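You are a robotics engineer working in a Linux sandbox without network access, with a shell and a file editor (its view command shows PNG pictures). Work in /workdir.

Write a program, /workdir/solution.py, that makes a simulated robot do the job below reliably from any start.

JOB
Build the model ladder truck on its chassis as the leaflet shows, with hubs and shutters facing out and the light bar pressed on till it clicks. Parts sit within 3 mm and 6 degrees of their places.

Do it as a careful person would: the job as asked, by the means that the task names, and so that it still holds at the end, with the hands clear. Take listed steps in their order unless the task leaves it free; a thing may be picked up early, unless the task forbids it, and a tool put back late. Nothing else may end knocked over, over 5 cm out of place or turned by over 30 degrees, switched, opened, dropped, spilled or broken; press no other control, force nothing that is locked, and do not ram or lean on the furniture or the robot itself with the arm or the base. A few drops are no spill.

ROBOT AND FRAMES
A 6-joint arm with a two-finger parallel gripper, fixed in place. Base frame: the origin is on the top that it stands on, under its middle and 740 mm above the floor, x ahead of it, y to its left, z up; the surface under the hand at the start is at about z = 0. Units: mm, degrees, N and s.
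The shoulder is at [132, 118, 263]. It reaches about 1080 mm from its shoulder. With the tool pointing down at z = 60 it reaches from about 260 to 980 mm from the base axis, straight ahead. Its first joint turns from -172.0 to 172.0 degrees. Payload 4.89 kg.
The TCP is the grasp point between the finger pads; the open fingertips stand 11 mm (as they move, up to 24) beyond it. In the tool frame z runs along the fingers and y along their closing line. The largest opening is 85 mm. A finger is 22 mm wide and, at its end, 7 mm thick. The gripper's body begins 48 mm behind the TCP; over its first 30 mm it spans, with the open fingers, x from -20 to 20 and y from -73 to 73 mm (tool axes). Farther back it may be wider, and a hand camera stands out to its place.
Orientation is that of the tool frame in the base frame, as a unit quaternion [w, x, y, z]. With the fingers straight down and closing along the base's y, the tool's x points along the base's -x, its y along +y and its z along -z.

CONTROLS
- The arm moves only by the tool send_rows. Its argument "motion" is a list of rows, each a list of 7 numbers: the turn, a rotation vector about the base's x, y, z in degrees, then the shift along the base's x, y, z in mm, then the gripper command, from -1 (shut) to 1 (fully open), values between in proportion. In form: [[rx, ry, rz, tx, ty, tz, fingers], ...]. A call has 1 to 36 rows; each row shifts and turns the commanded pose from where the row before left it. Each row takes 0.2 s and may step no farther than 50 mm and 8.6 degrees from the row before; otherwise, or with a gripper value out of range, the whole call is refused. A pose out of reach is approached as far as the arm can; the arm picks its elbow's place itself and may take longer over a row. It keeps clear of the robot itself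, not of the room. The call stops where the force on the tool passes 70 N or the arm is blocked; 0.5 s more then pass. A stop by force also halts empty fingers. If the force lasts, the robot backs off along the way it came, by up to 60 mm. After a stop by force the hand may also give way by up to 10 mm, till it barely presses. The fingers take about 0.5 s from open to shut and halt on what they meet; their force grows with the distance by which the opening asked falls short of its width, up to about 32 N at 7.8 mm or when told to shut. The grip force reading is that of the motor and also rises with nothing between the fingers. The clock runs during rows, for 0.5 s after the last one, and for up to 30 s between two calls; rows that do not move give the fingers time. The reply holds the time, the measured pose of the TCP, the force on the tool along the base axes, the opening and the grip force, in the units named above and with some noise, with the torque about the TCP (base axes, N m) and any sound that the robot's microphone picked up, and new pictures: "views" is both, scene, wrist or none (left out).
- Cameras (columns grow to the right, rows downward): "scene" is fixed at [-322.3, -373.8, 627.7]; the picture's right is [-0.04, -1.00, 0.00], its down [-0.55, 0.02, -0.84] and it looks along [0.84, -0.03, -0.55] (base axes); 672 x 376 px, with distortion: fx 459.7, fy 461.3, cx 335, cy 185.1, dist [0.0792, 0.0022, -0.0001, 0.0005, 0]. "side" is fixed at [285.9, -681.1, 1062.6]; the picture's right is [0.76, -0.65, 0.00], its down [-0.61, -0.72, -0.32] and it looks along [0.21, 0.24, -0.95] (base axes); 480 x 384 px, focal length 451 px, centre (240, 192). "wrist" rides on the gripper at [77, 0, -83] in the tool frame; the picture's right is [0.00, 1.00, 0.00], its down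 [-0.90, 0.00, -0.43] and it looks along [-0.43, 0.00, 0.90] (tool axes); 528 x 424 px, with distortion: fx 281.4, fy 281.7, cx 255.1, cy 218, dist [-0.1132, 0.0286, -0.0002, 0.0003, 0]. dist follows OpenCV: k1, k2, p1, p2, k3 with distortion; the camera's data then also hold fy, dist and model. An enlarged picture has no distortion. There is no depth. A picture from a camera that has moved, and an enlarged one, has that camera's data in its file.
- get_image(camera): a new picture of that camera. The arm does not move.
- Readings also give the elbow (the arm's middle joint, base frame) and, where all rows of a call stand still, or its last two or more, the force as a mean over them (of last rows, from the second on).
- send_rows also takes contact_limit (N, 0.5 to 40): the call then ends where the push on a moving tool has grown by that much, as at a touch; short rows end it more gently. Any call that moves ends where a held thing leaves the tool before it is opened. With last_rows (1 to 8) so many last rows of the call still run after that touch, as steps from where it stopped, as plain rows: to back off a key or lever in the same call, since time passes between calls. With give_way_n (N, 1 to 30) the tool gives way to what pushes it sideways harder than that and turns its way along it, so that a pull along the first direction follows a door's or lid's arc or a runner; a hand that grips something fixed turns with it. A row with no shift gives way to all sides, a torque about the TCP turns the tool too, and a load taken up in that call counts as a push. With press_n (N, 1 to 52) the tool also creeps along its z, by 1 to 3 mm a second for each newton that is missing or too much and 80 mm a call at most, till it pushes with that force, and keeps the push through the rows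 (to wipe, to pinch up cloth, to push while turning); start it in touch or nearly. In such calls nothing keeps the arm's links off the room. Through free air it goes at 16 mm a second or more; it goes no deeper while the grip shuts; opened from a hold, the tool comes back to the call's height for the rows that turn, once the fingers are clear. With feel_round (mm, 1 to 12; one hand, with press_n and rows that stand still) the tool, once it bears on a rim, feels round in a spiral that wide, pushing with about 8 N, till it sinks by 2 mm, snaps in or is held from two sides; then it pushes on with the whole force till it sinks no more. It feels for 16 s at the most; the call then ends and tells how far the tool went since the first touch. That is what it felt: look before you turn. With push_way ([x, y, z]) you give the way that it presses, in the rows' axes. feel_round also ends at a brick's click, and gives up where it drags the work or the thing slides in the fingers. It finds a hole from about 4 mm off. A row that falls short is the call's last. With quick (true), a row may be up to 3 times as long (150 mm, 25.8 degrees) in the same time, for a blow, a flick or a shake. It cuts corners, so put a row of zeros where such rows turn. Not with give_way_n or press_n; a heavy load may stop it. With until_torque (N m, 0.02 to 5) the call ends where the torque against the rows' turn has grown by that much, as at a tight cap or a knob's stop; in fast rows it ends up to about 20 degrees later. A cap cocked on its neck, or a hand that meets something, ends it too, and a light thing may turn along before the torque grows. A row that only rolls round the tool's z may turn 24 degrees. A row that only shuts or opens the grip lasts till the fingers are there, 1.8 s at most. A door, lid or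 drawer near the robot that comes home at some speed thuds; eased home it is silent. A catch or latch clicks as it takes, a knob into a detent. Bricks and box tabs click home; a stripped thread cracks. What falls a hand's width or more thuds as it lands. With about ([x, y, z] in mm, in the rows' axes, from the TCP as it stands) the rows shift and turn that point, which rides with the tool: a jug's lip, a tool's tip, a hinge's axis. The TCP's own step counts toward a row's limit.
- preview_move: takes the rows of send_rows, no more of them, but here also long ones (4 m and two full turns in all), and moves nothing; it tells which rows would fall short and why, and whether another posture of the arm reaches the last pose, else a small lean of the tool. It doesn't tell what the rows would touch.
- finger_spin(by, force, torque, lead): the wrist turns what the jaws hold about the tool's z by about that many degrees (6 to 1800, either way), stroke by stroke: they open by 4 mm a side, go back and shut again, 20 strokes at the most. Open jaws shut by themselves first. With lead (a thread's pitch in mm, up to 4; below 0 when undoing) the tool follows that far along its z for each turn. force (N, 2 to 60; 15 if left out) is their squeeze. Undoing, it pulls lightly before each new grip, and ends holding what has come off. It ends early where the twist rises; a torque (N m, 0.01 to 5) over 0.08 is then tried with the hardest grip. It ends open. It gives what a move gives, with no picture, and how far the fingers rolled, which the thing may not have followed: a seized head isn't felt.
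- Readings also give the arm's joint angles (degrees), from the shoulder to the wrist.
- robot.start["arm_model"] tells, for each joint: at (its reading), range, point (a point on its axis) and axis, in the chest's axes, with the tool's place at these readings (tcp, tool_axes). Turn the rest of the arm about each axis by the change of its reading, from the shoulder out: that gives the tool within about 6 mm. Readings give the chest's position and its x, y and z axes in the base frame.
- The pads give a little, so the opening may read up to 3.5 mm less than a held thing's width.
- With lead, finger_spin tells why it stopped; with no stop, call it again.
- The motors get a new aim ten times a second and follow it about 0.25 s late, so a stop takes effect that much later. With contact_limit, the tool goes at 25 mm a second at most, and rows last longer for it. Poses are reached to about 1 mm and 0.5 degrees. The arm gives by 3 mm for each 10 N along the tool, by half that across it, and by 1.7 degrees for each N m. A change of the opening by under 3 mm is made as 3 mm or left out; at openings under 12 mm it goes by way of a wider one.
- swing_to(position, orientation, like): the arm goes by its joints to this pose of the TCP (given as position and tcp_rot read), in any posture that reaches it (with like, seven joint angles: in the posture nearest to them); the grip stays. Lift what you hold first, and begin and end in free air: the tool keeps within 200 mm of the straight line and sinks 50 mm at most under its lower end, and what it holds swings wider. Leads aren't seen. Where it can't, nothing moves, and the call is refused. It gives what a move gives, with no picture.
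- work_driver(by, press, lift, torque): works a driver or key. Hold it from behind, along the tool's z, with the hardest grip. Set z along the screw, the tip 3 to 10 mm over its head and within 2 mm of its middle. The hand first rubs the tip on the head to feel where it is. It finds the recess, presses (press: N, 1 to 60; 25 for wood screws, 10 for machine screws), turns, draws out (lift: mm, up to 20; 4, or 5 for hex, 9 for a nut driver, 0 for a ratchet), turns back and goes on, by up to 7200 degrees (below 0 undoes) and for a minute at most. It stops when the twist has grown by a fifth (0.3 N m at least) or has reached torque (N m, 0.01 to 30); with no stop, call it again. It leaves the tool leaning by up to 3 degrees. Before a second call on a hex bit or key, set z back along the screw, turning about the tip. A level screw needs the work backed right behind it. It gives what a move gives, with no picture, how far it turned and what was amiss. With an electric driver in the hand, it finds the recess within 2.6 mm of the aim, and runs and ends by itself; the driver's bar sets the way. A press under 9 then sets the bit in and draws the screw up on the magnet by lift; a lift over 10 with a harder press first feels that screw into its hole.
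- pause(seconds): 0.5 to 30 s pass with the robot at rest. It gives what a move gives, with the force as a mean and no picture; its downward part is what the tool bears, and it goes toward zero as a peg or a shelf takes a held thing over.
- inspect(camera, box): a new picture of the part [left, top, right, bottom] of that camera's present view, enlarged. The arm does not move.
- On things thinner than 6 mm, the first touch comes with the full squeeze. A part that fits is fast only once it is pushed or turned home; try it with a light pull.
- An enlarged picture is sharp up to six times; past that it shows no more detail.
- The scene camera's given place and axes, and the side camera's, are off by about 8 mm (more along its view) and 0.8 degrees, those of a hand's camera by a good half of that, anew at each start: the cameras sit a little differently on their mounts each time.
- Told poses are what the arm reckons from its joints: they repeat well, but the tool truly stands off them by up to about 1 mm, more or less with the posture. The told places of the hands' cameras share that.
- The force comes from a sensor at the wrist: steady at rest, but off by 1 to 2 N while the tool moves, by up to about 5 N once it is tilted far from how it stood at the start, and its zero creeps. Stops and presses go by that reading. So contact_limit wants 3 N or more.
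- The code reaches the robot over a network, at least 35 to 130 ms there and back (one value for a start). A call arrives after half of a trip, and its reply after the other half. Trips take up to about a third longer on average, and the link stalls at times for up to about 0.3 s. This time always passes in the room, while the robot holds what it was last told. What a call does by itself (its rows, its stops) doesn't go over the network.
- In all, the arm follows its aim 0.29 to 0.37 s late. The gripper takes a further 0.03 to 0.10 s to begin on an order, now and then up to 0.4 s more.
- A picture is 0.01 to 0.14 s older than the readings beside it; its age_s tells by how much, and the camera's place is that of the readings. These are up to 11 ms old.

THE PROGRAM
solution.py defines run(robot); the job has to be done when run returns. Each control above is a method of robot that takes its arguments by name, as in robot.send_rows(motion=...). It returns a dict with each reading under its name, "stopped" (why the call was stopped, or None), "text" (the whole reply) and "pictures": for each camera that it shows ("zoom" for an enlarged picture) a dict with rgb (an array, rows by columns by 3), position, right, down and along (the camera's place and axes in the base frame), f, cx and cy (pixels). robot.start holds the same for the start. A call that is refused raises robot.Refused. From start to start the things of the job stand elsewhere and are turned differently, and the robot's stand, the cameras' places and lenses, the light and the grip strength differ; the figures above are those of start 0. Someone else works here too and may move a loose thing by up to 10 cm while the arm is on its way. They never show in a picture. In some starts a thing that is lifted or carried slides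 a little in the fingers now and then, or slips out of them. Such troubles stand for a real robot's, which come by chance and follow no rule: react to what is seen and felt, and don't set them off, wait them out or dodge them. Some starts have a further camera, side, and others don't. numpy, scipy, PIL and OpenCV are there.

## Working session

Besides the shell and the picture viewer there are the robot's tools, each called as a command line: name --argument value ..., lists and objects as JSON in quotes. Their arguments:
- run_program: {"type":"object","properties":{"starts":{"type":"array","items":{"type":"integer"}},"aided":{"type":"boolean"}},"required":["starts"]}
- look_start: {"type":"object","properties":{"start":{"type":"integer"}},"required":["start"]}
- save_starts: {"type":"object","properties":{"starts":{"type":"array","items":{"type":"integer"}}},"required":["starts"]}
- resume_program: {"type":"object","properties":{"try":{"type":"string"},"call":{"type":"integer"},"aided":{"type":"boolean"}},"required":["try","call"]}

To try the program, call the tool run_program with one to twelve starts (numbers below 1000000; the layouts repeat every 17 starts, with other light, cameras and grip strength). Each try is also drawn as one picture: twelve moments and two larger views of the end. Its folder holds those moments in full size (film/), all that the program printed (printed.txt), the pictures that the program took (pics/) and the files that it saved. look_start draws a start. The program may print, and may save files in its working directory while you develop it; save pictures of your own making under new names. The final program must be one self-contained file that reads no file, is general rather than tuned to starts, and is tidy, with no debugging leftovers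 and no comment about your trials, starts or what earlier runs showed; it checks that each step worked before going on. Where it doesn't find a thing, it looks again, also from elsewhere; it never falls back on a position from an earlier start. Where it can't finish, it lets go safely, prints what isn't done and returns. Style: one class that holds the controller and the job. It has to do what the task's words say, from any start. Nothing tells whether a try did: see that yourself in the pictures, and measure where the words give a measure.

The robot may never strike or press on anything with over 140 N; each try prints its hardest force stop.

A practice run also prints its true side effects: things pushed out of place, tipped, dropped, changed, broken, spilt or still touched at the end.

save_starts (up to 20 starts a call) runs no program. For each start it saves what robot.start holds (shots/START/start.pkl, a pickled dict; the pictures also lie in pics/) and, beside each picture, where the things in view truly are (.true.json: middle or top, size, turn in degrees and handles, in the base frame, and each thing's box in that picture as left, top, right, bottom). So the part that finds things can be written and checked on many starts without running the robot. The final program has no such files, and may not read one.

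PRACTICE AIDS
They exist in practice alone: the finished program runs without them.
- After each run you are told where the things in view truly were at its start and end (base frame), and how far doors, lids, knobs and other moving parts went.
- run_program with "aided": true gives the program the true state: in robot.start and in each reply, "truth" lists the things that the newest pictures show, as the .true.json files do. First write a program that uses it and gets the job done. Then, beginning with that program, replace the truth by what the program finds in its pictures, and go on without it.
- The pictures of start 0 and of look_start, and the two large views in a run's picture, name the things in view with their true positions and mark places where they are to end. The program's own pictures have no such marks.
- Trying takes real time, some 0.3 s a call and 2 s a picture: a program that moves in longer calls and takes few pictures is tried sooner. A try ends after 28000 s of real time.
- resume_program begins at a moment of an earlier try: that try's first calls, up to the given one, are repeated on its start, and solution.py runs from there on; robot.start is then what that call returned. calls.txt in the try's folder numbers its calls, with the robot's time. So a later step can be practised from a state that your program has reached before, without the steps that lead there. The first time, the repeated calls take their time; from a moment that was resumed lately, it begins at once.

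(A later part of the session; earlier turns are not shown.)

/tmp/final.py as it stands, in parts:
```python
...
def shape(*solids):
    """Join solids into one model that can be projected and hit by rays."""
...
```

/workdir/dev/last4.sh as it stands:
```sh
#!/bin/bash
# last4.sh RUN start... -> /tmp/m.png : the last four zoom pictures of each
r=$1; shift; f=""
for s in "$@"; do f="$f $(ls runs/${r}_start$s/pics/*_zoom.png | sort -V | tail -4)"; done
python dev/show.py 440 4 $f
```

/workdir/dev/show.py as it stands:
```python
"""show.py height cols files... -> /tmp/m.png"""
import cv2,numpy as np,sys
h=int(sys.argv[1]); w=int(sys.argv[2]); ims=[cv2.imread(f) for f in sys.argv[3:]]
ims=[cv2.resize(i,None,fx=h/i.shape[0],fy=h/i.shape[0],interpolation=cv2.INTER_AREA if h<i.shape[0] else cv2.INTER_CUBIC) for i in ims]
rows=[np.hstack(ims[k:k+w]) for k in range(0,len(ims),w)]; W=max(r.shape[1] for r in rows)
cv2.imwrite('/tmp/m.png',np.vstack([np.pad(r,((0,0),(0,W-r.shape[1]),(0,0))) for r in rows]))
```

View /tmp/m1.png

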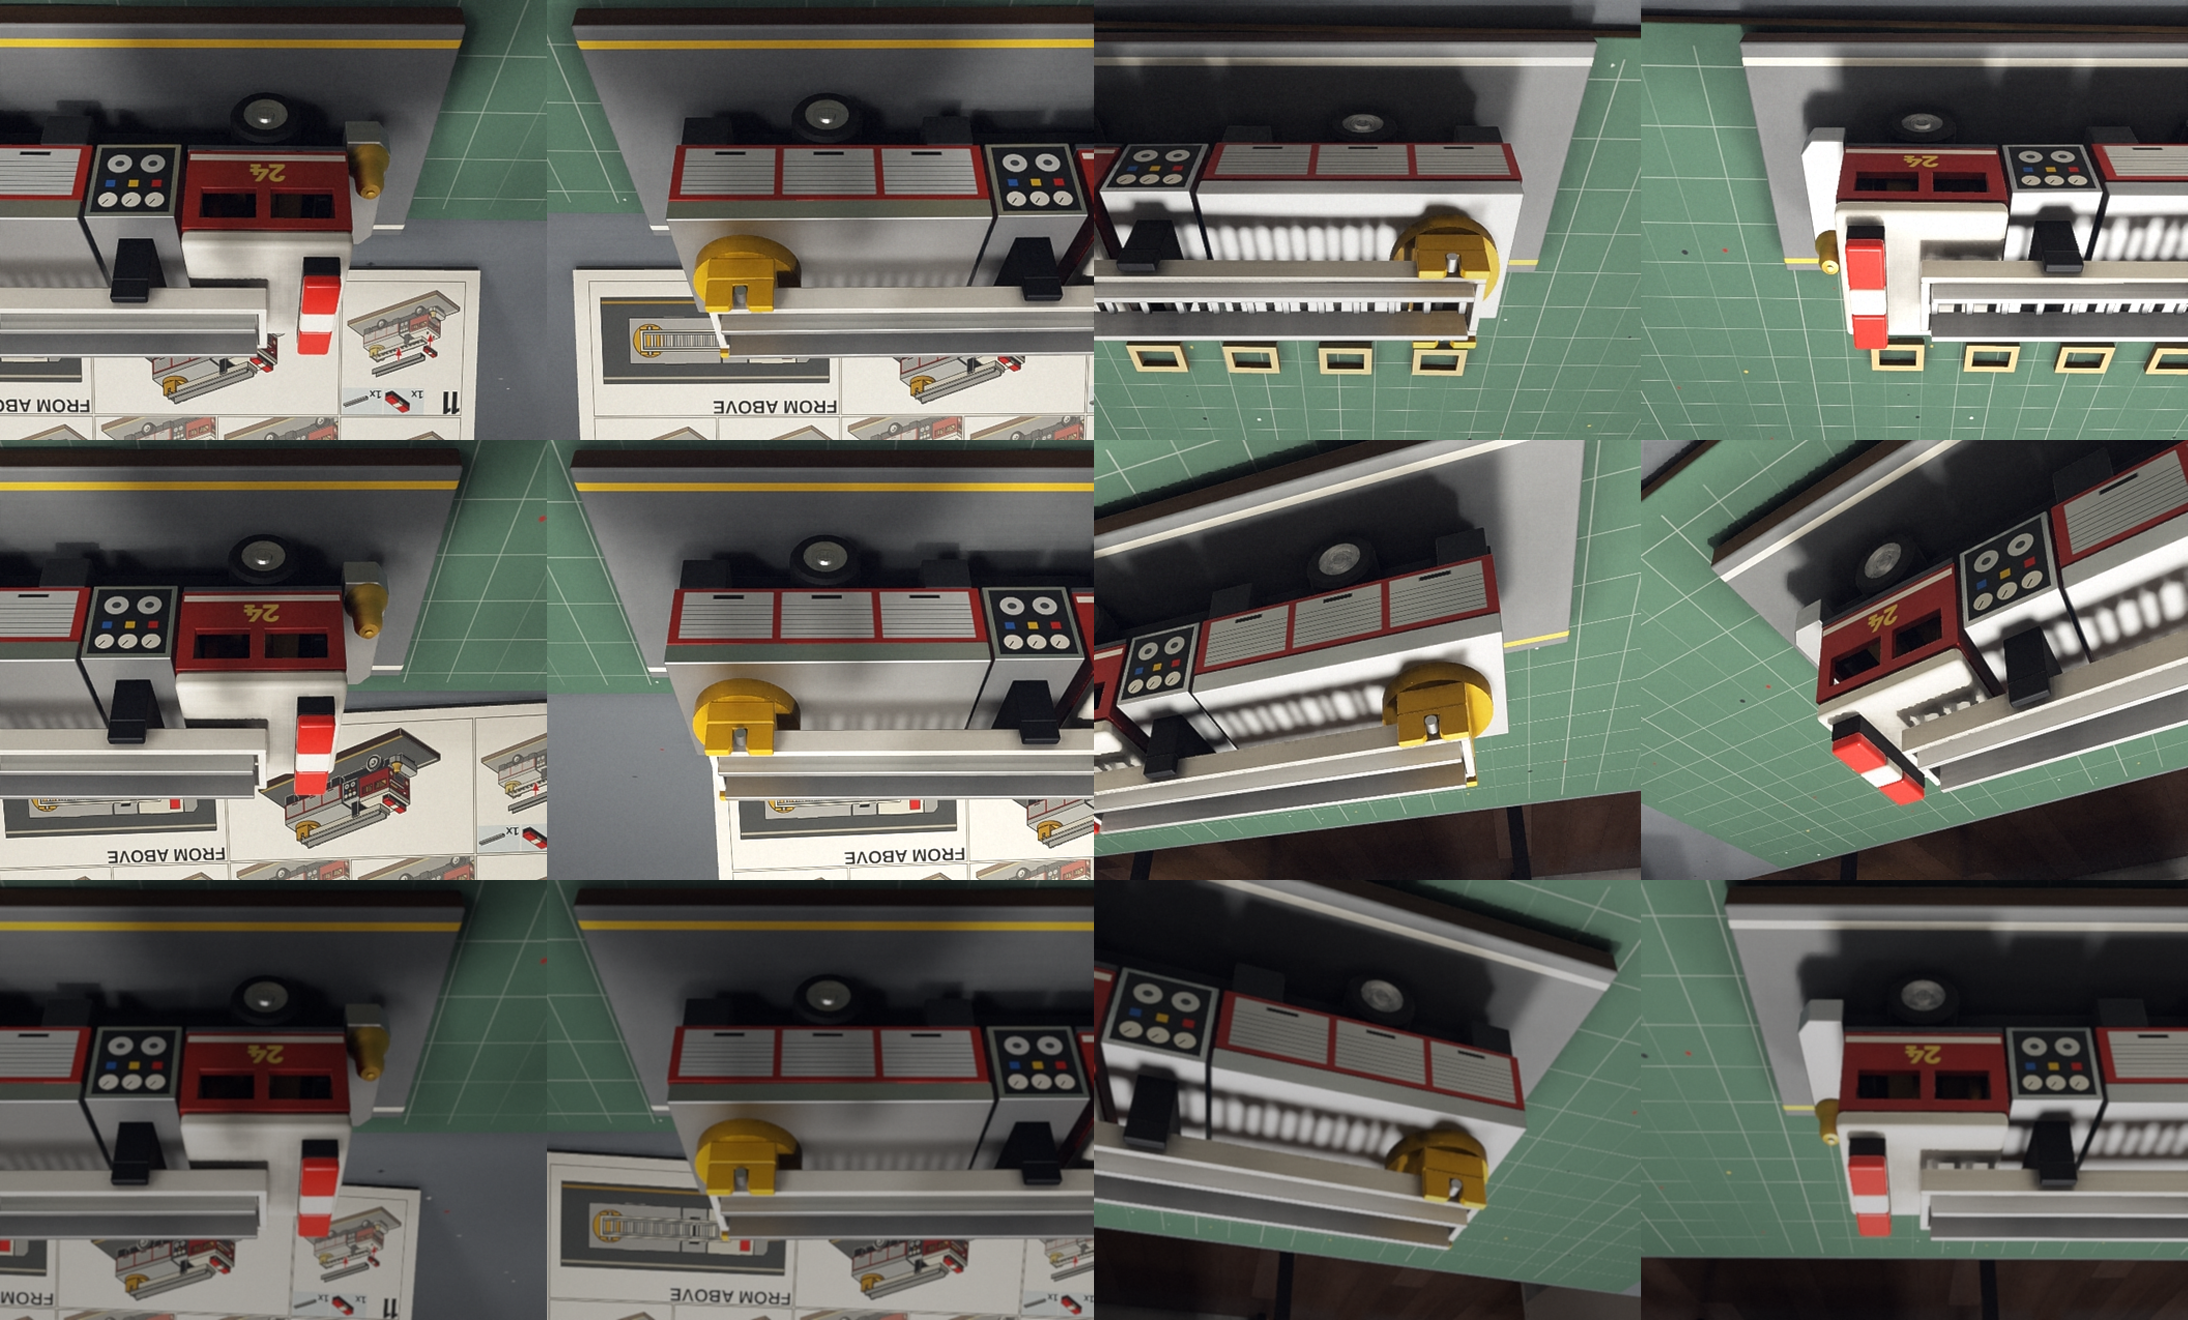

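View /tmp/m2.png

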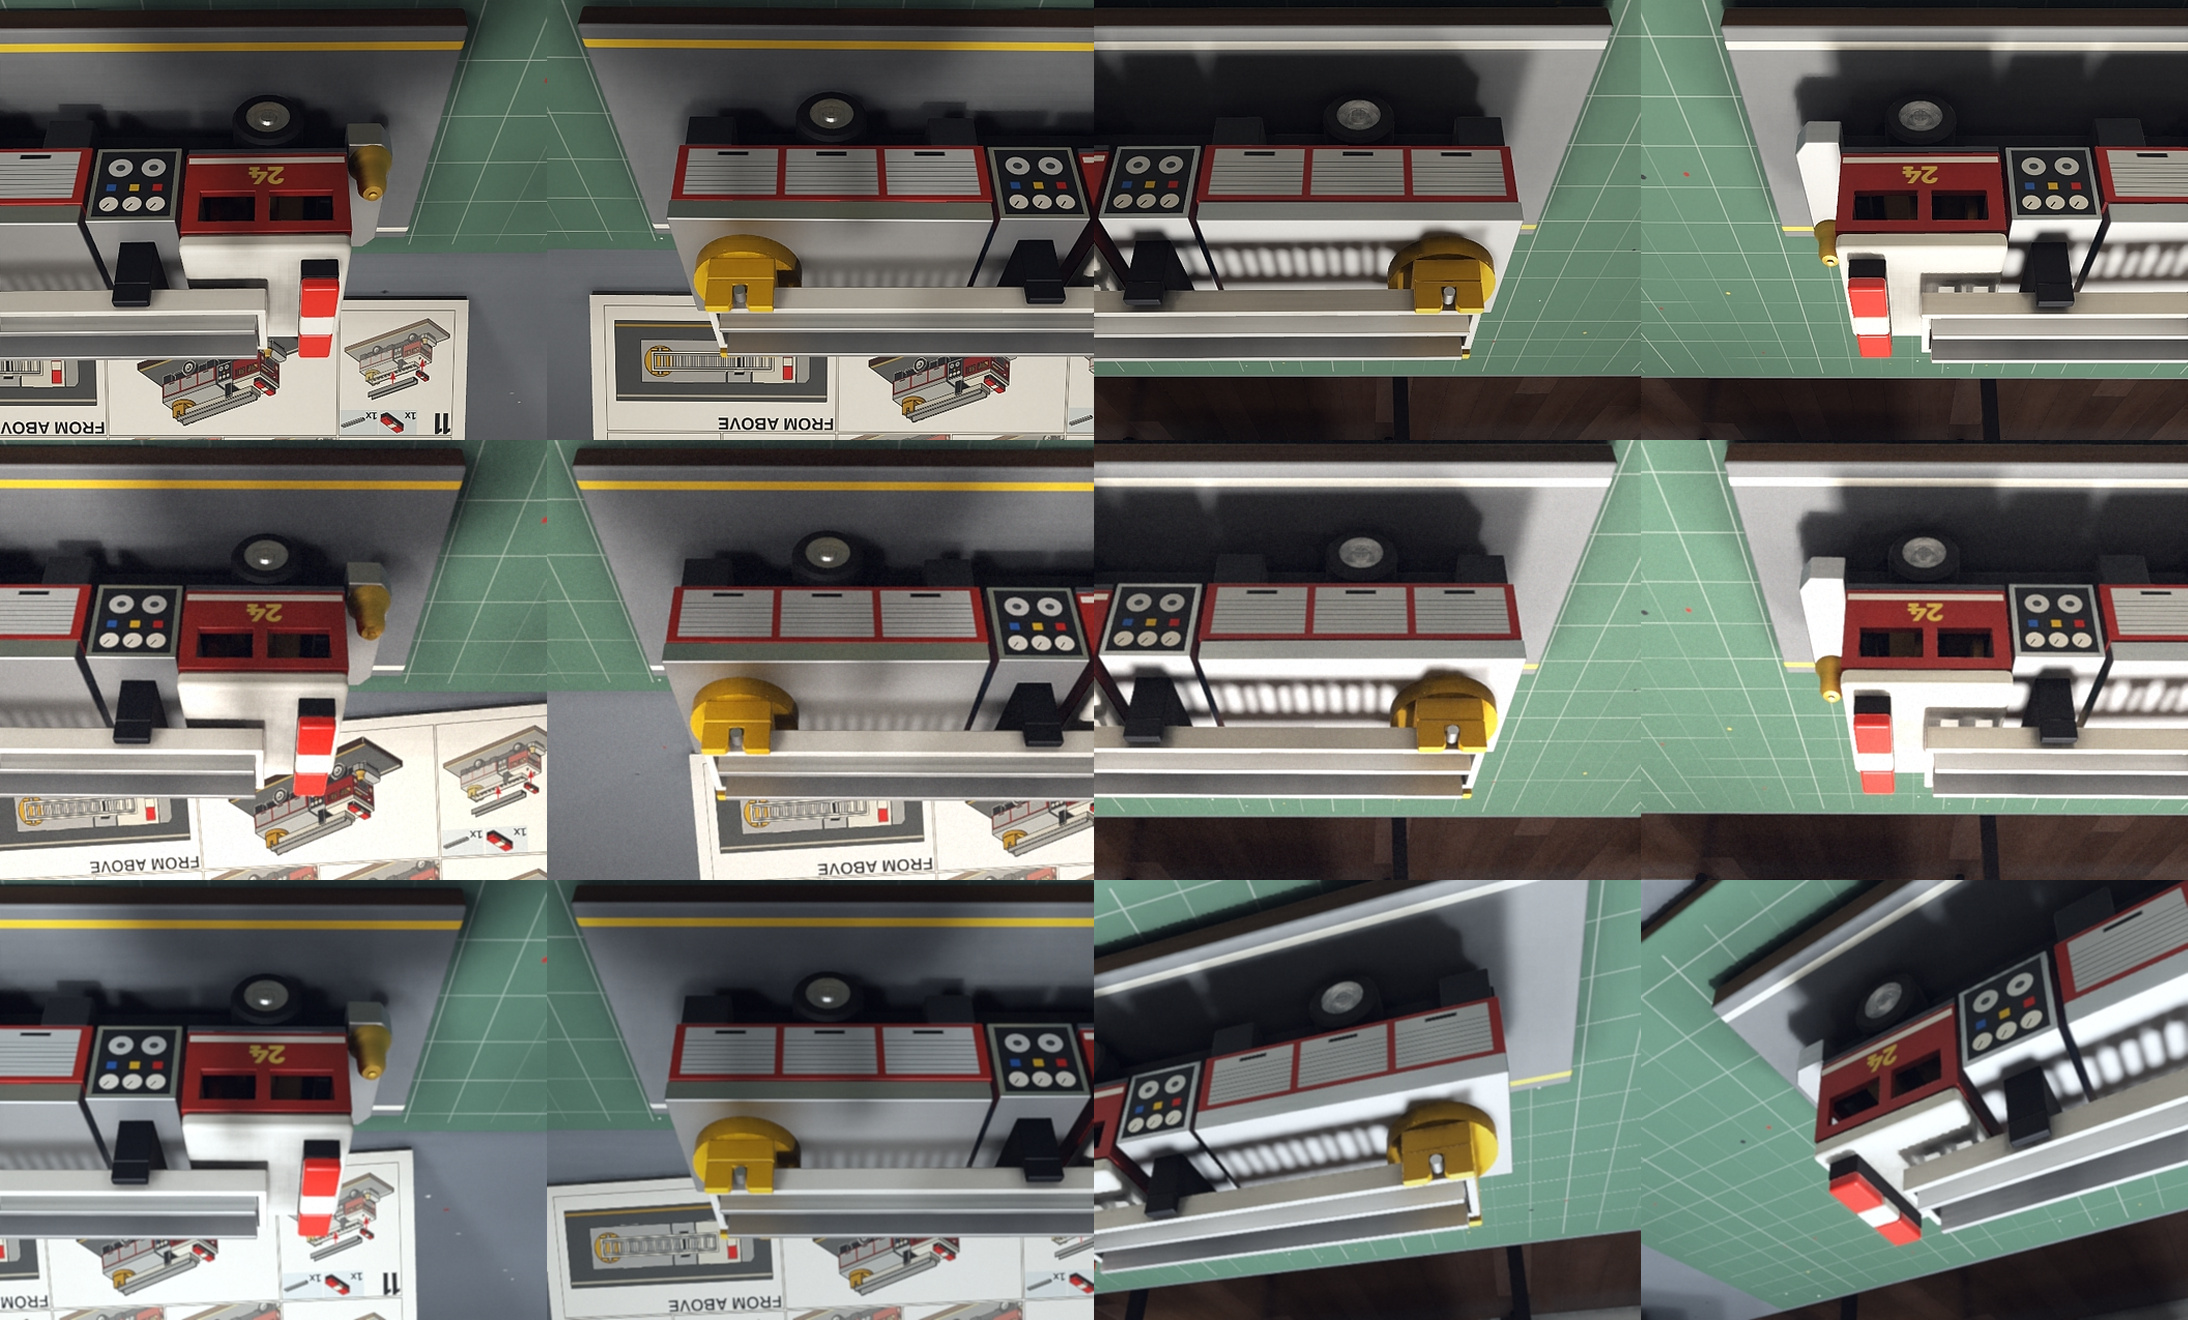

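```bash
cd /workdir; cat > dev/strip.py <<'E'
"""strip.py run_dir from to [cols] [h] -> /tmp/m.png with call numbers"""
import cv2,glob,sys,re,numpy as np,os
d,a,b=sys.argv[1],int(sys.argv[2]),int(sys.argv[3]); w=int(sys.argv[4]) if len(sys.argv)>4 else 6; h=int(sys.argv[5]) if len(sys.argv)>5 else 260
fs=sorted((int(os.path.basename(f).split('_')[0]),f) for f in glob.glob(d+'/pics/*.png'))
ims=[]
for n,f in fs:
    if a<=n<=b:
        i=cv2.imread(f); i=cv2.resize(i,(int(h*1.245),h),interpolation=cv2.INTER_AREA); cv2.putText(i,str(n),(4,20),0,0.7,(0,255,255),2); ims.append(i)
rows=[np.hstack(ims[k:k+w]) for k in range(0,len(ims),w)]; W=max(r.shape[1] for r in rows)
cv2.imwrite('/tmp/m.png',np.vstack([np.pad(r,((0,0),(0,W-r.shape[1]),(0,0))) for r in rows])); print(len(ims))
E
python dev/strip.py runs/040_start5100 84 122 6 260; cp /tmp/m.png /tmp/m1.png; python dev/strip.py runs/040_start5104 520 690 8 200; cp /tmp/m.png /tmp/m2.png
```

```text
11
32
```

View /tmp/m1.png

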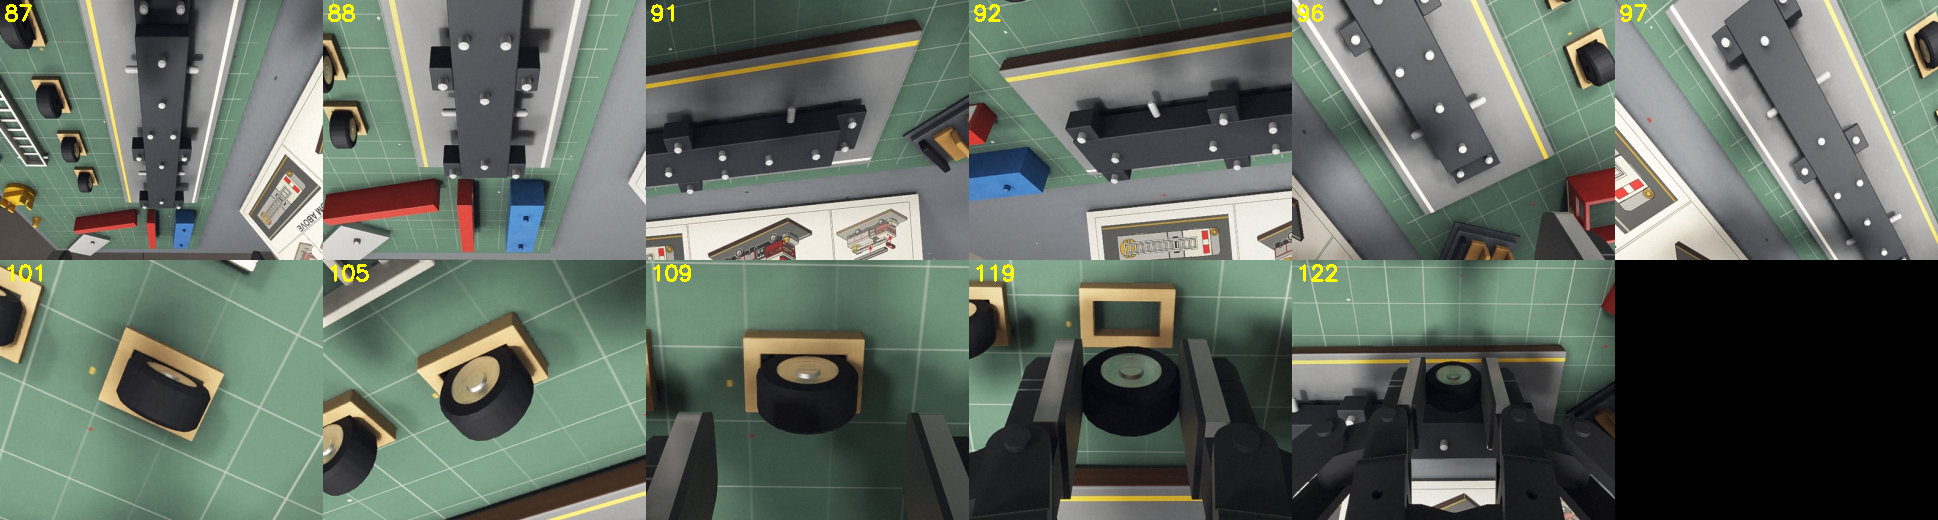

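View /tmp/m2.png

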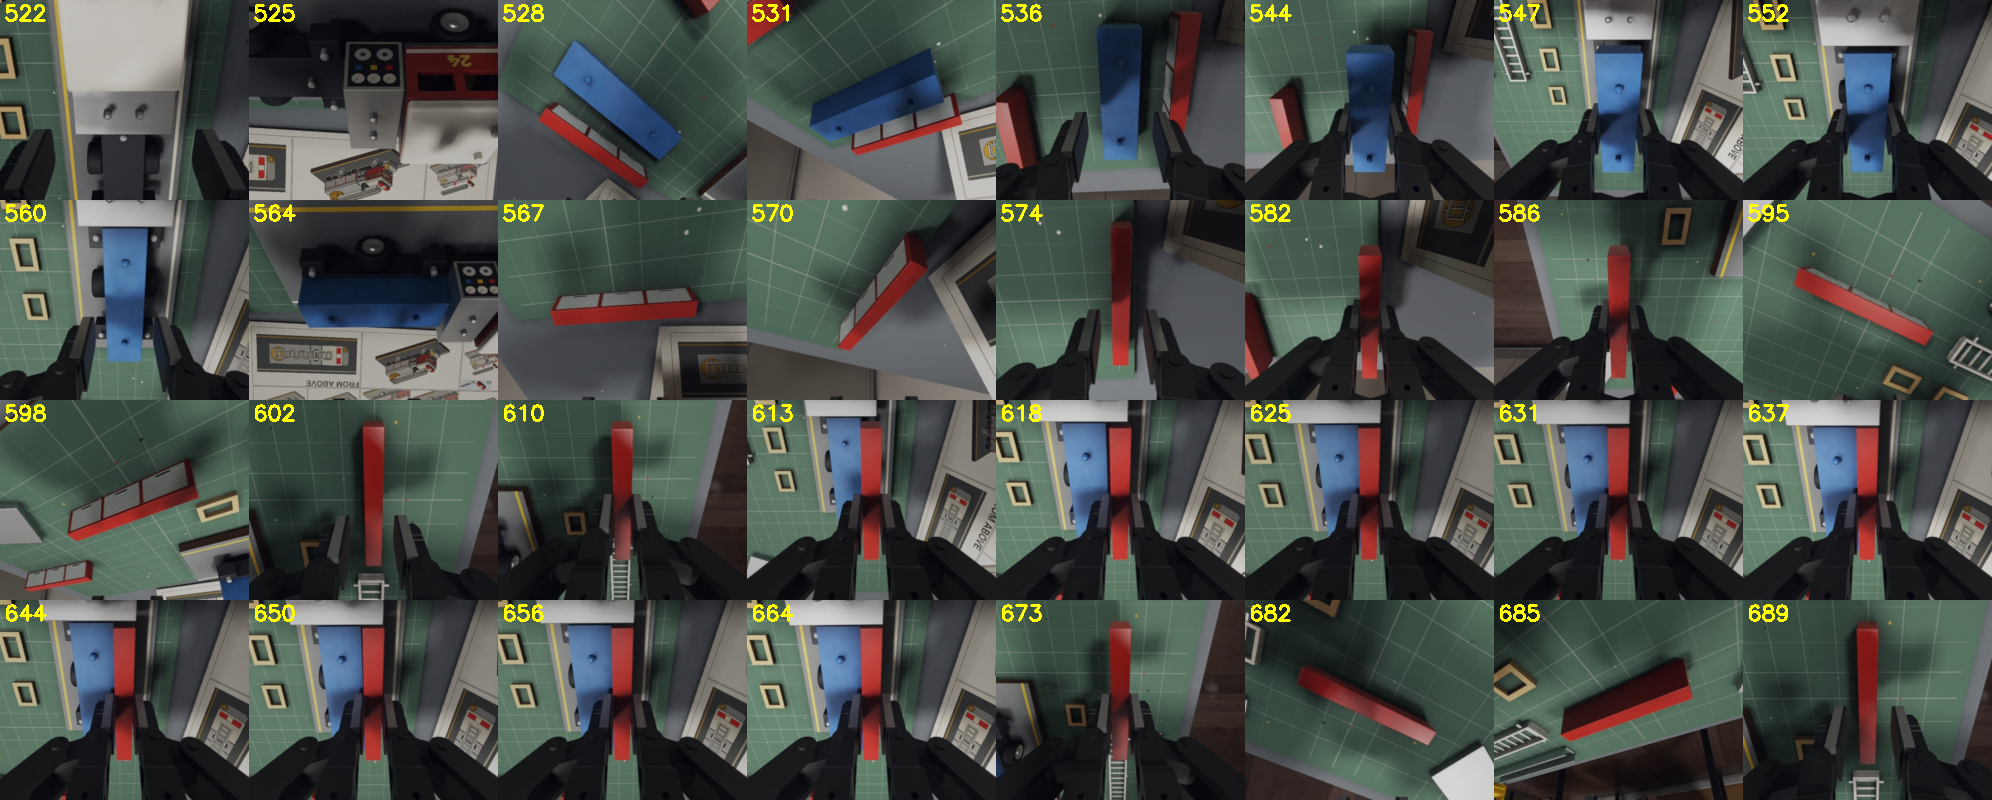

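run_program --starts '[5103,5105,5108,5109,5110,5111]' --aided false

```text
start 5103: the program ran to its end; ended at 1302 s after 922 calls; force stops 0; side effects: none; picture: runs/041_start5103/film.png
truly, at the start (base frame, mm): model truck chassis middle [590.0, -428.0, 34.0], turned -45.0 degrees; model wheel middle [450.0, -435.0, 23.0], turned -45.0 degrees; model wheel middle [494.0, -479.0, 23.0], turned -45.0 degrees; model wheel middle [538.0, -522.0, 23.0], turned -45.0 degrees; model wheel middle [582.0, -566.0, 23.0], turned -45.0 degrees; silver bumper middle [419.0, -266.0, 18.0], turned -137.0 degrees; cab floor middle [470.0, -176.0, 22.0], turned -74.0 degrees; red cab shell middle [192.0, -352.0, 28.0], turned 49.0 degrees; white cab roof middle [251.0, -288.0, 18.0], turned 64.0 degrees; silver pump house middle [378.0, -139.0, 30.0], turned 135.0 degrees; blue water tank middle [791.0, -574.0, 26.0], turned -45.0 degrees; red side locker middle [827.0, -655.0, 23.0], turned -131.0 degrees; red side locker middle [716.0, -648.0, 23.0], turned -45.0 degrees; silver top deck middle [708.0, -783.0, 17.0], turned 176.0 degrees; yellow ladder pivot middle [649.0, -692.0, 24.0], turned 165.0 degrees; black ladder rest middle [494.0, -663.0, 22.0], turned -136.0 degrees
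truly, at the end (base frame, mm): model truck chassis middle [590.0, -429.0, 34.0], turned -45.0 degrees; model wheel middle [522.0, -395.0, 37.0], turned -45.0 degrees; model wheel middle [556.0, -361.0, 37.0], turned 135.0 degrees; model wheel middle [610.0, -482.0, 37.0], turned 135.0 degrees; model wheel middle [643.0, -449.0, 37.0], turned -45.0 degrees; silver bumper middle [511.0, -349.0, 48.0], turned -45.0 degrees; cab floor middle [539.0, -377.0, 68.0], turned -45.0 degrees; red cab shell middle [539.0, -377.0, 75.0], turned -45.0 degrees; white cab roof middle [539.0, -378.0, 99.0], turned -45.0 degrees; silver pump house middle [573.0, -412.0, 74.0], turned 135.0 degrees; blue water tank middle [627.0, -466.0, 70.0], turned -45.0 degrees; red side locker middle [611.0, -482.0, 67.0], turned -45.0 degrees; red side locker middle [642.0, -449.0, 67.0], turned 135.0 degrees; silver top deck middle [628.0, -466.0, 89.0], turned -45.0 degrees; yellow ladder pivot middle [650.0, -488.0, 105.0], turned 135.0 degrees; black ladder rest middle [573.0, -412.0, 102.0], turned -45.0 degrees
At the cab roof: the cab roof is not where it was.
The truck is built.

start 5105: the program ran to its end; ended at 1516 s after 1103 calls; force stops 0; side effects: none; picture: runs/041_start5105/film.png
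truly, at the start (base frame, mm): model truck chassis middle [590.0, -428.0, 34.0], turned -45.0 degrees; model wheel middle [450.0, -435.0, 23.0], turned -45.0 degrees; model wheel middle [494.0, -479.0, 23.0], turned -45.0 degrees; model wheel middle [538.0, -522.0, 23.0], turned -45.0 degrees; model wheel middle [582.0, -566.0, 23.0], turned -45.0 degrees; silver bumper middle [366.0, -434.0, 18.0], turned 8.0 degrees; cab floor middle [380.0, -180.0, 24.0], turned 173.0 degrees; red cab shell middle [393.0, -321.0, 28.0], turned -10.0 degrees; white cab roof middle [217.0, -357.0, 18.0], turned -29.0 degrees; silver pump house middle [472.0, -269.0, 30.0], turned -103.0 degrees; blue water tank middle [878.0, -590.0, 25.0], turned -179.0 degrees; red side locker middle [750.0, -614.0, 23.0], turned -45.0 degrees; red side locker middle [746.0, -672.0, 23.0], turned -30.0 degrees; silver top deck middle [675.0, -781.0, 17.0], turned 165.0 degrees; yellow ladder pivot middle [529.0, -653.0, 24.0], turned 155.0 degrees; black ladder rest middle [340.0, -491.0, 22.0], turned -32.0 degrees
truly, at the end (base frame, mm): model truck chassis middle [590.0, -429.0, 34.0], turned -45.0 degrees; model wheel middle [522.0, -395.0, 37.0], turned -45.0 degrees; model wheel middle [556.0, -361.0, 37.0], turned 135.0 degrees; model wheel middle [610.0, -482.0, 37.0], turned 135.0 degrees; model wheel middle [643.0, -449.0, 37.0], turned -45.0 degrees; silver bumper middle [511.0, -349.0, 48.0], turned -45.0 degrees; cab floor middle [539.0, -377.0, 68.0], turned -45.0 degrees; red cab shell middle [540.0, -378.0, 75.0], turned -45.0 degrees; white cab roof middle [540.0, -378.0, 99.0], turned -45.0 degrees; silver pump house middle [573.0, -412.0, 74.0], turned -45.0 degrees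; blue water tank middle [627.0, -466.0, 70.0], turned -45.0 degrees; red side locker middle [642.0, -449.0, 67.0], turned 135.0 degrees; red side locker middle [611.0, -481.0, 67.0], turned -45.0 degrees; silver top deck middle [627.0, -465.0, 89.0], turned -45.0 degrees; yellow ladder pivot middle [649.0, -487.0, 105.0], turned 135.0 degrees; black ladder rest middle [573.0, -412.0, 102.0], turned -45.0 degrees
At the wheel: the wheel has slipped out of the fingers.
At the bumper: the bumper is not where it was.
At the locker: the locker has slipped out of the fingers.
The truck is built.

start 5108: the program ran to its end; ended at 1334 s after 876 calls; force stops 0; side effects: none; picture: runs/041_start5108/film.png
truly, at the start (base frame, mm): model truck chassis middle [519.0, -358.0, 34.0], turned -45.0 degrees; model wheel middle [380.0, -364.0, 23.0], turned -45.0 degrees; model wheel middle [424.0, -408.0, 23.0], turned -45.0 degrees; model wheel middle [467.0, -452.0, 23.0], turned -45.0 degrees; model wheel middle [511.0, -496.0, 23.0], turned -45.0 degrees; silver bumper middle [405.0, -210.0, 18.0], turned -45.0 degrees; cab floor middle [313.0, -257.0, 24.0], turned 100.0 degrees; red cab shell middle [181.0, -294.0, 28.0], turned 26.0 degrees; white cab roof middle [247.0, -354.0, 18.0], turned 131.0 degrees; silver pump house middle [243.0, -79.0, 28.0], turned 44.0 degrees; blue water tank middle [664.0, -491.0, 26.0], turned 22.0 degrees; red side locker middle [767.0, -588.0, 23.0], turned -145.0 degrees; red side locker middle [591.0, -543.0, 23.0], turned 137.0 degrees; silver top deck middle [596.0, -627.0, 17.0], turned -45.0 degrees; yellow ladder pivot middle [550.0, -706.0, 24.0], turned 69.0 degrees; black ladder rest middle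 [245.0, -152.0, 22.0], turned -48.0 degrees
truly, at the end (base frame, mm): model truck chassis middle [519.0, -358.0, 34.0], turned -45.0 degrees; model wheel middle [451.0, -324.0, 37.0], turned -45.0 degrees; model wheel middle [485.0, -290.0, 37.0], turned 135.0 degrees; model wheel middle [539.0, -411.0, 37.0], turned 135.0 degrees; model wheel middle [573.0, -378.0, 37.0], turned -45.0 degrees; silver bumper middle [440.0, -278.0, 48.0], turned -45.0 degrees; cab floor middle [468.0, -307.0, 68.0], turned -45.0 degrees; red cab shell middle [468.0, -307.0, 75.0], turned -45.0 degrees; white cab roof middle [468.0, -307.0, 99.0], turned -45.0 degrees; silver pump house middle [502.0, -341.0, 74.0], turned 135.0 degrees; blue water tank middle [556.0, -395.0, 70.0], turned -45.0 degrees; red side locker middle [540.0, -410.0, 67.0], turned -45.0 degrees; red side locker middle [572.0, -379.0, 67.0], turned 135.0 degrees; silver top deck middle [556.0, -395.0, 89.0], turned -45.0 degrees; yellow ladder pivot middle [580.0, -418.0, 105.0], turned -45.0 degrees; black ladder rest middle [502.0, -340.0, 102.0], turned 135.0 degrees
The truck is built.

start 5109: the program ran to its end; ended at 1388 s after 913 calls; force stops 0; side effects: none; picture: runs/041_start5109/film.png
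truly, at the start (base frame, mm): model truck chassis middle [590.0, -358.0, 34.0], turned -45.0 degrees; model wheel middle [450.0, -364.0, 23.0], turned -45.0 degrees; model wheel middle [494.0, -408.0, 23.0], turned -45.0 degrees; model wheel middle [538.0, -452.0, 23.0], turned -45.0 degrees; model wheel middle [582.0, -496.0, 23.0], turned -45.0 degrees; silver bumper middle [429.0, -250.0, 18.0], turned -79.0 degrees; cab floor middle [416.0, -161.0, 24.0], turned -45.0 degrees; red cab shell middle [365.0, -90.0, 28.0], turned 141.0 degrees; white cab roof middle [320.0, -271.0, 18.0], turned 137.0 degrees; silver pump house middle [363.0, -212.0, 30.0], turned -95.0 degrees; blue water tank middle [839.0, -517.0, 26.0], turned 154.0 degrees; red side locker middle [750.0, -544.0, 23.0], turned -45.0 degrees; red side locker middle [699.0, -560.0, 23.0], turned 157.0 degrees; silver top deck middle [695.0, -708.0, 17.0], turned -77.0 degrees; yellow ladder pivot middle [638.0, -587.0, 24.0], turned 43.0 degrees; black ladder rest middle [370.0, -378.0, 22.0], turned 44.0 degrees
truly, at the end (base frame, mm): model truck chassis middle [590.0, -358.0, 34.0], turned -45.0 degrees; model wheel middle [522.0, -323.0, 37.0], turned -45.0 degrees; model wheel middle [556.0, -289.0, 37.0], turned 135.0 degrees; model wheel middle [609.0, -412.0, 37.0], turned 135.0 degrees; model wheel middle [644.0, -377.0, 37.0], turned -45.0 degrees; silver bumper middle [511.0, -278.0, 48.0], turned -46.0 degrees; cab floor middle [539.0, -307.0, 68.0], turned -44.0 degrees; red cab shell middle [539.0, -307.0, 75.0], turned -44.0 degrees; white cab roof middle [539.0, -307.0, 99.0], turned -44.0 degrees; silver pump house middle [573.0, -341.0, 74.0], turned -45.0 degrees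; blue water tank middle [627.0, -394.0, 70.0], turned 135.0 degrees; red side locker middle [611.0, -410.0, 67.0], turned -45.0 degrees; red side locker middle [643.0, -379.0, 67.0], turned 135.0 degrees; silver top deck middle [628.0, -395.0, 89.0], turned -45.0 degrees; yellow ladder pivot middle [651.0, -417.0, 105.0], turned -44.0 degrees; black ladder rest middle [573.0, -340.0, 102.0], turned -45.0 degrees
At the cab floor: the cab floor is not where it was.
At the cab roof: the cab roof has slipped out of the fingers.
The truck is built.

start 5110: the program ran to its end; ended at 1675 s after 1202 calls; force stops 0; side effects: none; picture: runs/041_start5110/film.png
truly, at the start (base frame, mm): model truck chassis middle [661.0, -428.0, 34.0], turned -45.0 degrees; model wheel middle [521.0, -435.0, 23.0], turned -45.0 degrees; model wheel middle [565.0, -479.0, 23.0], turned -45.0 degrees; model wheel middle [609.0, -522.0, 23.0], turned -45.0 degrees; model wheel middle [653.0, -566.0, 23.0], turned -45.0 degrees; silver bumper middle [443.0, -336.0, 18.0], turned 135.0 degrees; cab floor middle [503.0, -274.0, 24.0], turned -55.0 degrees; red cab shell middle [399.0, -293.0, 28.0], turned -134.0 degrees; white cab roof middle [339.0, -386.0, 18.0], turned -104.0 degrees; silver pump house middle [397.0, -484.0, 30.0], turned 48.0 degrees; blue water tank middle [729.0, -653.0, 26.0], turned -49.0 degrees; red side locker middle [821.0, -614.0, 23.0], turned -45.0 degrees; red side locker middle [787.0, -648.0, 23.0], turned -45.0 degrees; silver top deck middle [747.0, -785.0, 17.0], turned -60.0 degrees; yellow ladder pivot middle [606.0, -689.0, 24.0], turned -47.0 degrees; black ladder rest middle [307.0, -303.0, 22.0], turned -160.0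 degrees
truly, at the end (base frame, mm): model truck chassis middle [661.0, -428.0, 34.0], turned -45.0 degrees; model wheel middle [593.0, -394.0, 37.0], turned -45.0 degrees; model wheel middle [627.0, -361.0, 37.0], turned 135.0 degrees; model wheel middle [680.0, -482.0, 37.0], turned 135.0 degrees; model wheel middle [714.0, -449.0, 37.0], turned -45.0 degrees; silver bumper middle [581.0, -349.0, 48.0], turned -45.0 degrees; cab floor middle [610.0, -377.0, 68.0], turned -45.0 degrees; red cab shell middle [609.0, -377.0, 75.0], turned -45.0 degrees; white cab roof middle [609.0, -377.0, 99.0], turned -45.0 degrees; silver pump house middle [644.0, -411.0, 74.0], turned 135.0 degrees; blue water tank middle [697.0, -465.0, 70.0], turned -45.0 degrees; red side locker middle [713.0, -449.0, 67.0], turned 135.0 degrees; red side locker middle [681.0, -481.0, 67.0], turned -45.0 degrees; silver top deck middle [697.0, -464.0, 89.0], turned -45.0 degrees; yellow ladder pivot middle [720.0, -486.0, 105.0], turned 135.0 degrees; black ladder rest middle [644.0, -411.0, 102.0], turned -45.0 degrees
At the cab floor: the cab floor has slipped out of the fingers.
At the cab roof: the cab roof has slipped out of the fingers.
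At the cab roof: the cab roof is not where it was.
At the locker: the locker has slipped out of the fingers.
The truck is built.

start 5111: the program ran to its end; ended at 1767 s after 1256 calls; force stops 0; side effects: none; picture: runs/041_start5111/film.png
truly, at the start (base frame, mm): model truck chassis middle [661.0, -428.0, 34.0], turned -45.0 degrees; model wheel middle [521.0, -435.0, 23.0], turned -45.0 degrees; model wheel middle [565.0, -479.0, 23.0], turned -45.0 degrees; model wheel middle [609.0, -522.0, 23.0], turned -45.0 degrees; model wheel middle [653.0, -566.0, 23.0], turned -45.0 degrees; silver bumper middle [331.0, -338.0, 18.0], turned 151.0 degrees; cab floor middle [543.0, -177.0, 22.0], turned 118.0 degrees; red cab shell middle [427.0, -161.0, 28.0], turned 8.0 degrees; white cab roof middle [426.0, -410.0, 18.0], turned 144.0 degrees; silver pump house middle [260.0, -301.0, 30.0], turned 79.0 degrees; blue water tank middle [918.0, -588.0, 26.0], turned -145.0 degrees; red side locker middle [821.0, -614.0, 23.0], turned -45.0 degrees; red side locker middle [673.0, -723.0, 23.0], turned -132.0 degrees; silver top deck middle [727.0, -769.0, 17.0], turned 63.0 degrees; yellow ladder pivot middle [700.0, -614.0, 24.0], turned 137.0 degrees; black ladder rest middle [436.0, -312.0, 22.0], turned -143.0 degrees
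truly, at the end (base frame, mm): model truck chassis middle [661.0, -428.0, 34.0], turned -45.0 degrees; model wheel middle [593.0, -395.0, 37.0], turned -45.0 degrees; model wheel middle [627.0, -361.0, 37.0], turned 9.0 degrees; model wheel middle [680.0, -483.0, 37.0], turned 135.0 degrees; model wheel middle [715.0, -448.0, 37.0], turned -45.0 degrees; silver bumper middle [582.0, -349.0, 48.0], turned -47.0 degrees; cab floor middle [610.0, -378.0, 68.0], turned -44.0 degrees; red cab shell middle [611.0, -378.0, 75.0], turned -44.0 degrees; white cab roof middle [611.0, -378.0, 99.0], turned -44.0 degrees; silver pump house middle [644.0, -412.0, 74.0], turned 135.0 degrees; blue water tank middle [698.0, -465.0, 70.0], turned 135.0 degrees; red side locker middle [714.0, -449.0, 67.0], turned 135.0 degrees; red side locker middle [682.0, -481.0, 67.0], turned -45.0 degrees; silver top deck middle [698.0, -465.0, 89.0], turned -44.0 degrees; yellow ladder pivot middle [722.0, -487.0, 105.0], turned 136.0 degrees; black ladder rest middle [645.0, -411.0, 102.0], turned 135.0 degrees
At the wheel: the wheel has slipped out of the fingers.
At the bell: the bell is not where it was.
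At the cab roof: the cab roof has slipped out of the fingers.
At the locker: the locker has slipped out of the fingers.
The truck is built.
```

```bash
cd /workdir; dev/last4.sh 041 5103 5105 5108; cp /tmp/m.png /tmp/m1.png; dev/last4.sh 041 5109 5110 5111; cp /tmp/m.png /tmp/m2.png; cat runs/041_start5111/printed.txt | head; cmp solution.py runs/041_start5111/solution.py && cmp solution.py runs/040_start5100/solution.py && echo "same file"; ls runs/041_start5111/film
```

```text
At the wheel: the wheel has slipped out of the fingers.
At the bell: the bell is not where it was.
At the cab roof: the cab roof has slipped out of the fingers.
At the locker: the locker has slipped out of the fingers.
The truck is built.
same file
00_0s.png
01_44s.png
02_108s.png
03_181s.png
04_287s.png
05_409s.png
06_636s.png
07_846s.png
08_1043s.png
09_1283s.png
10_1505s.png
11_1767s.png
```

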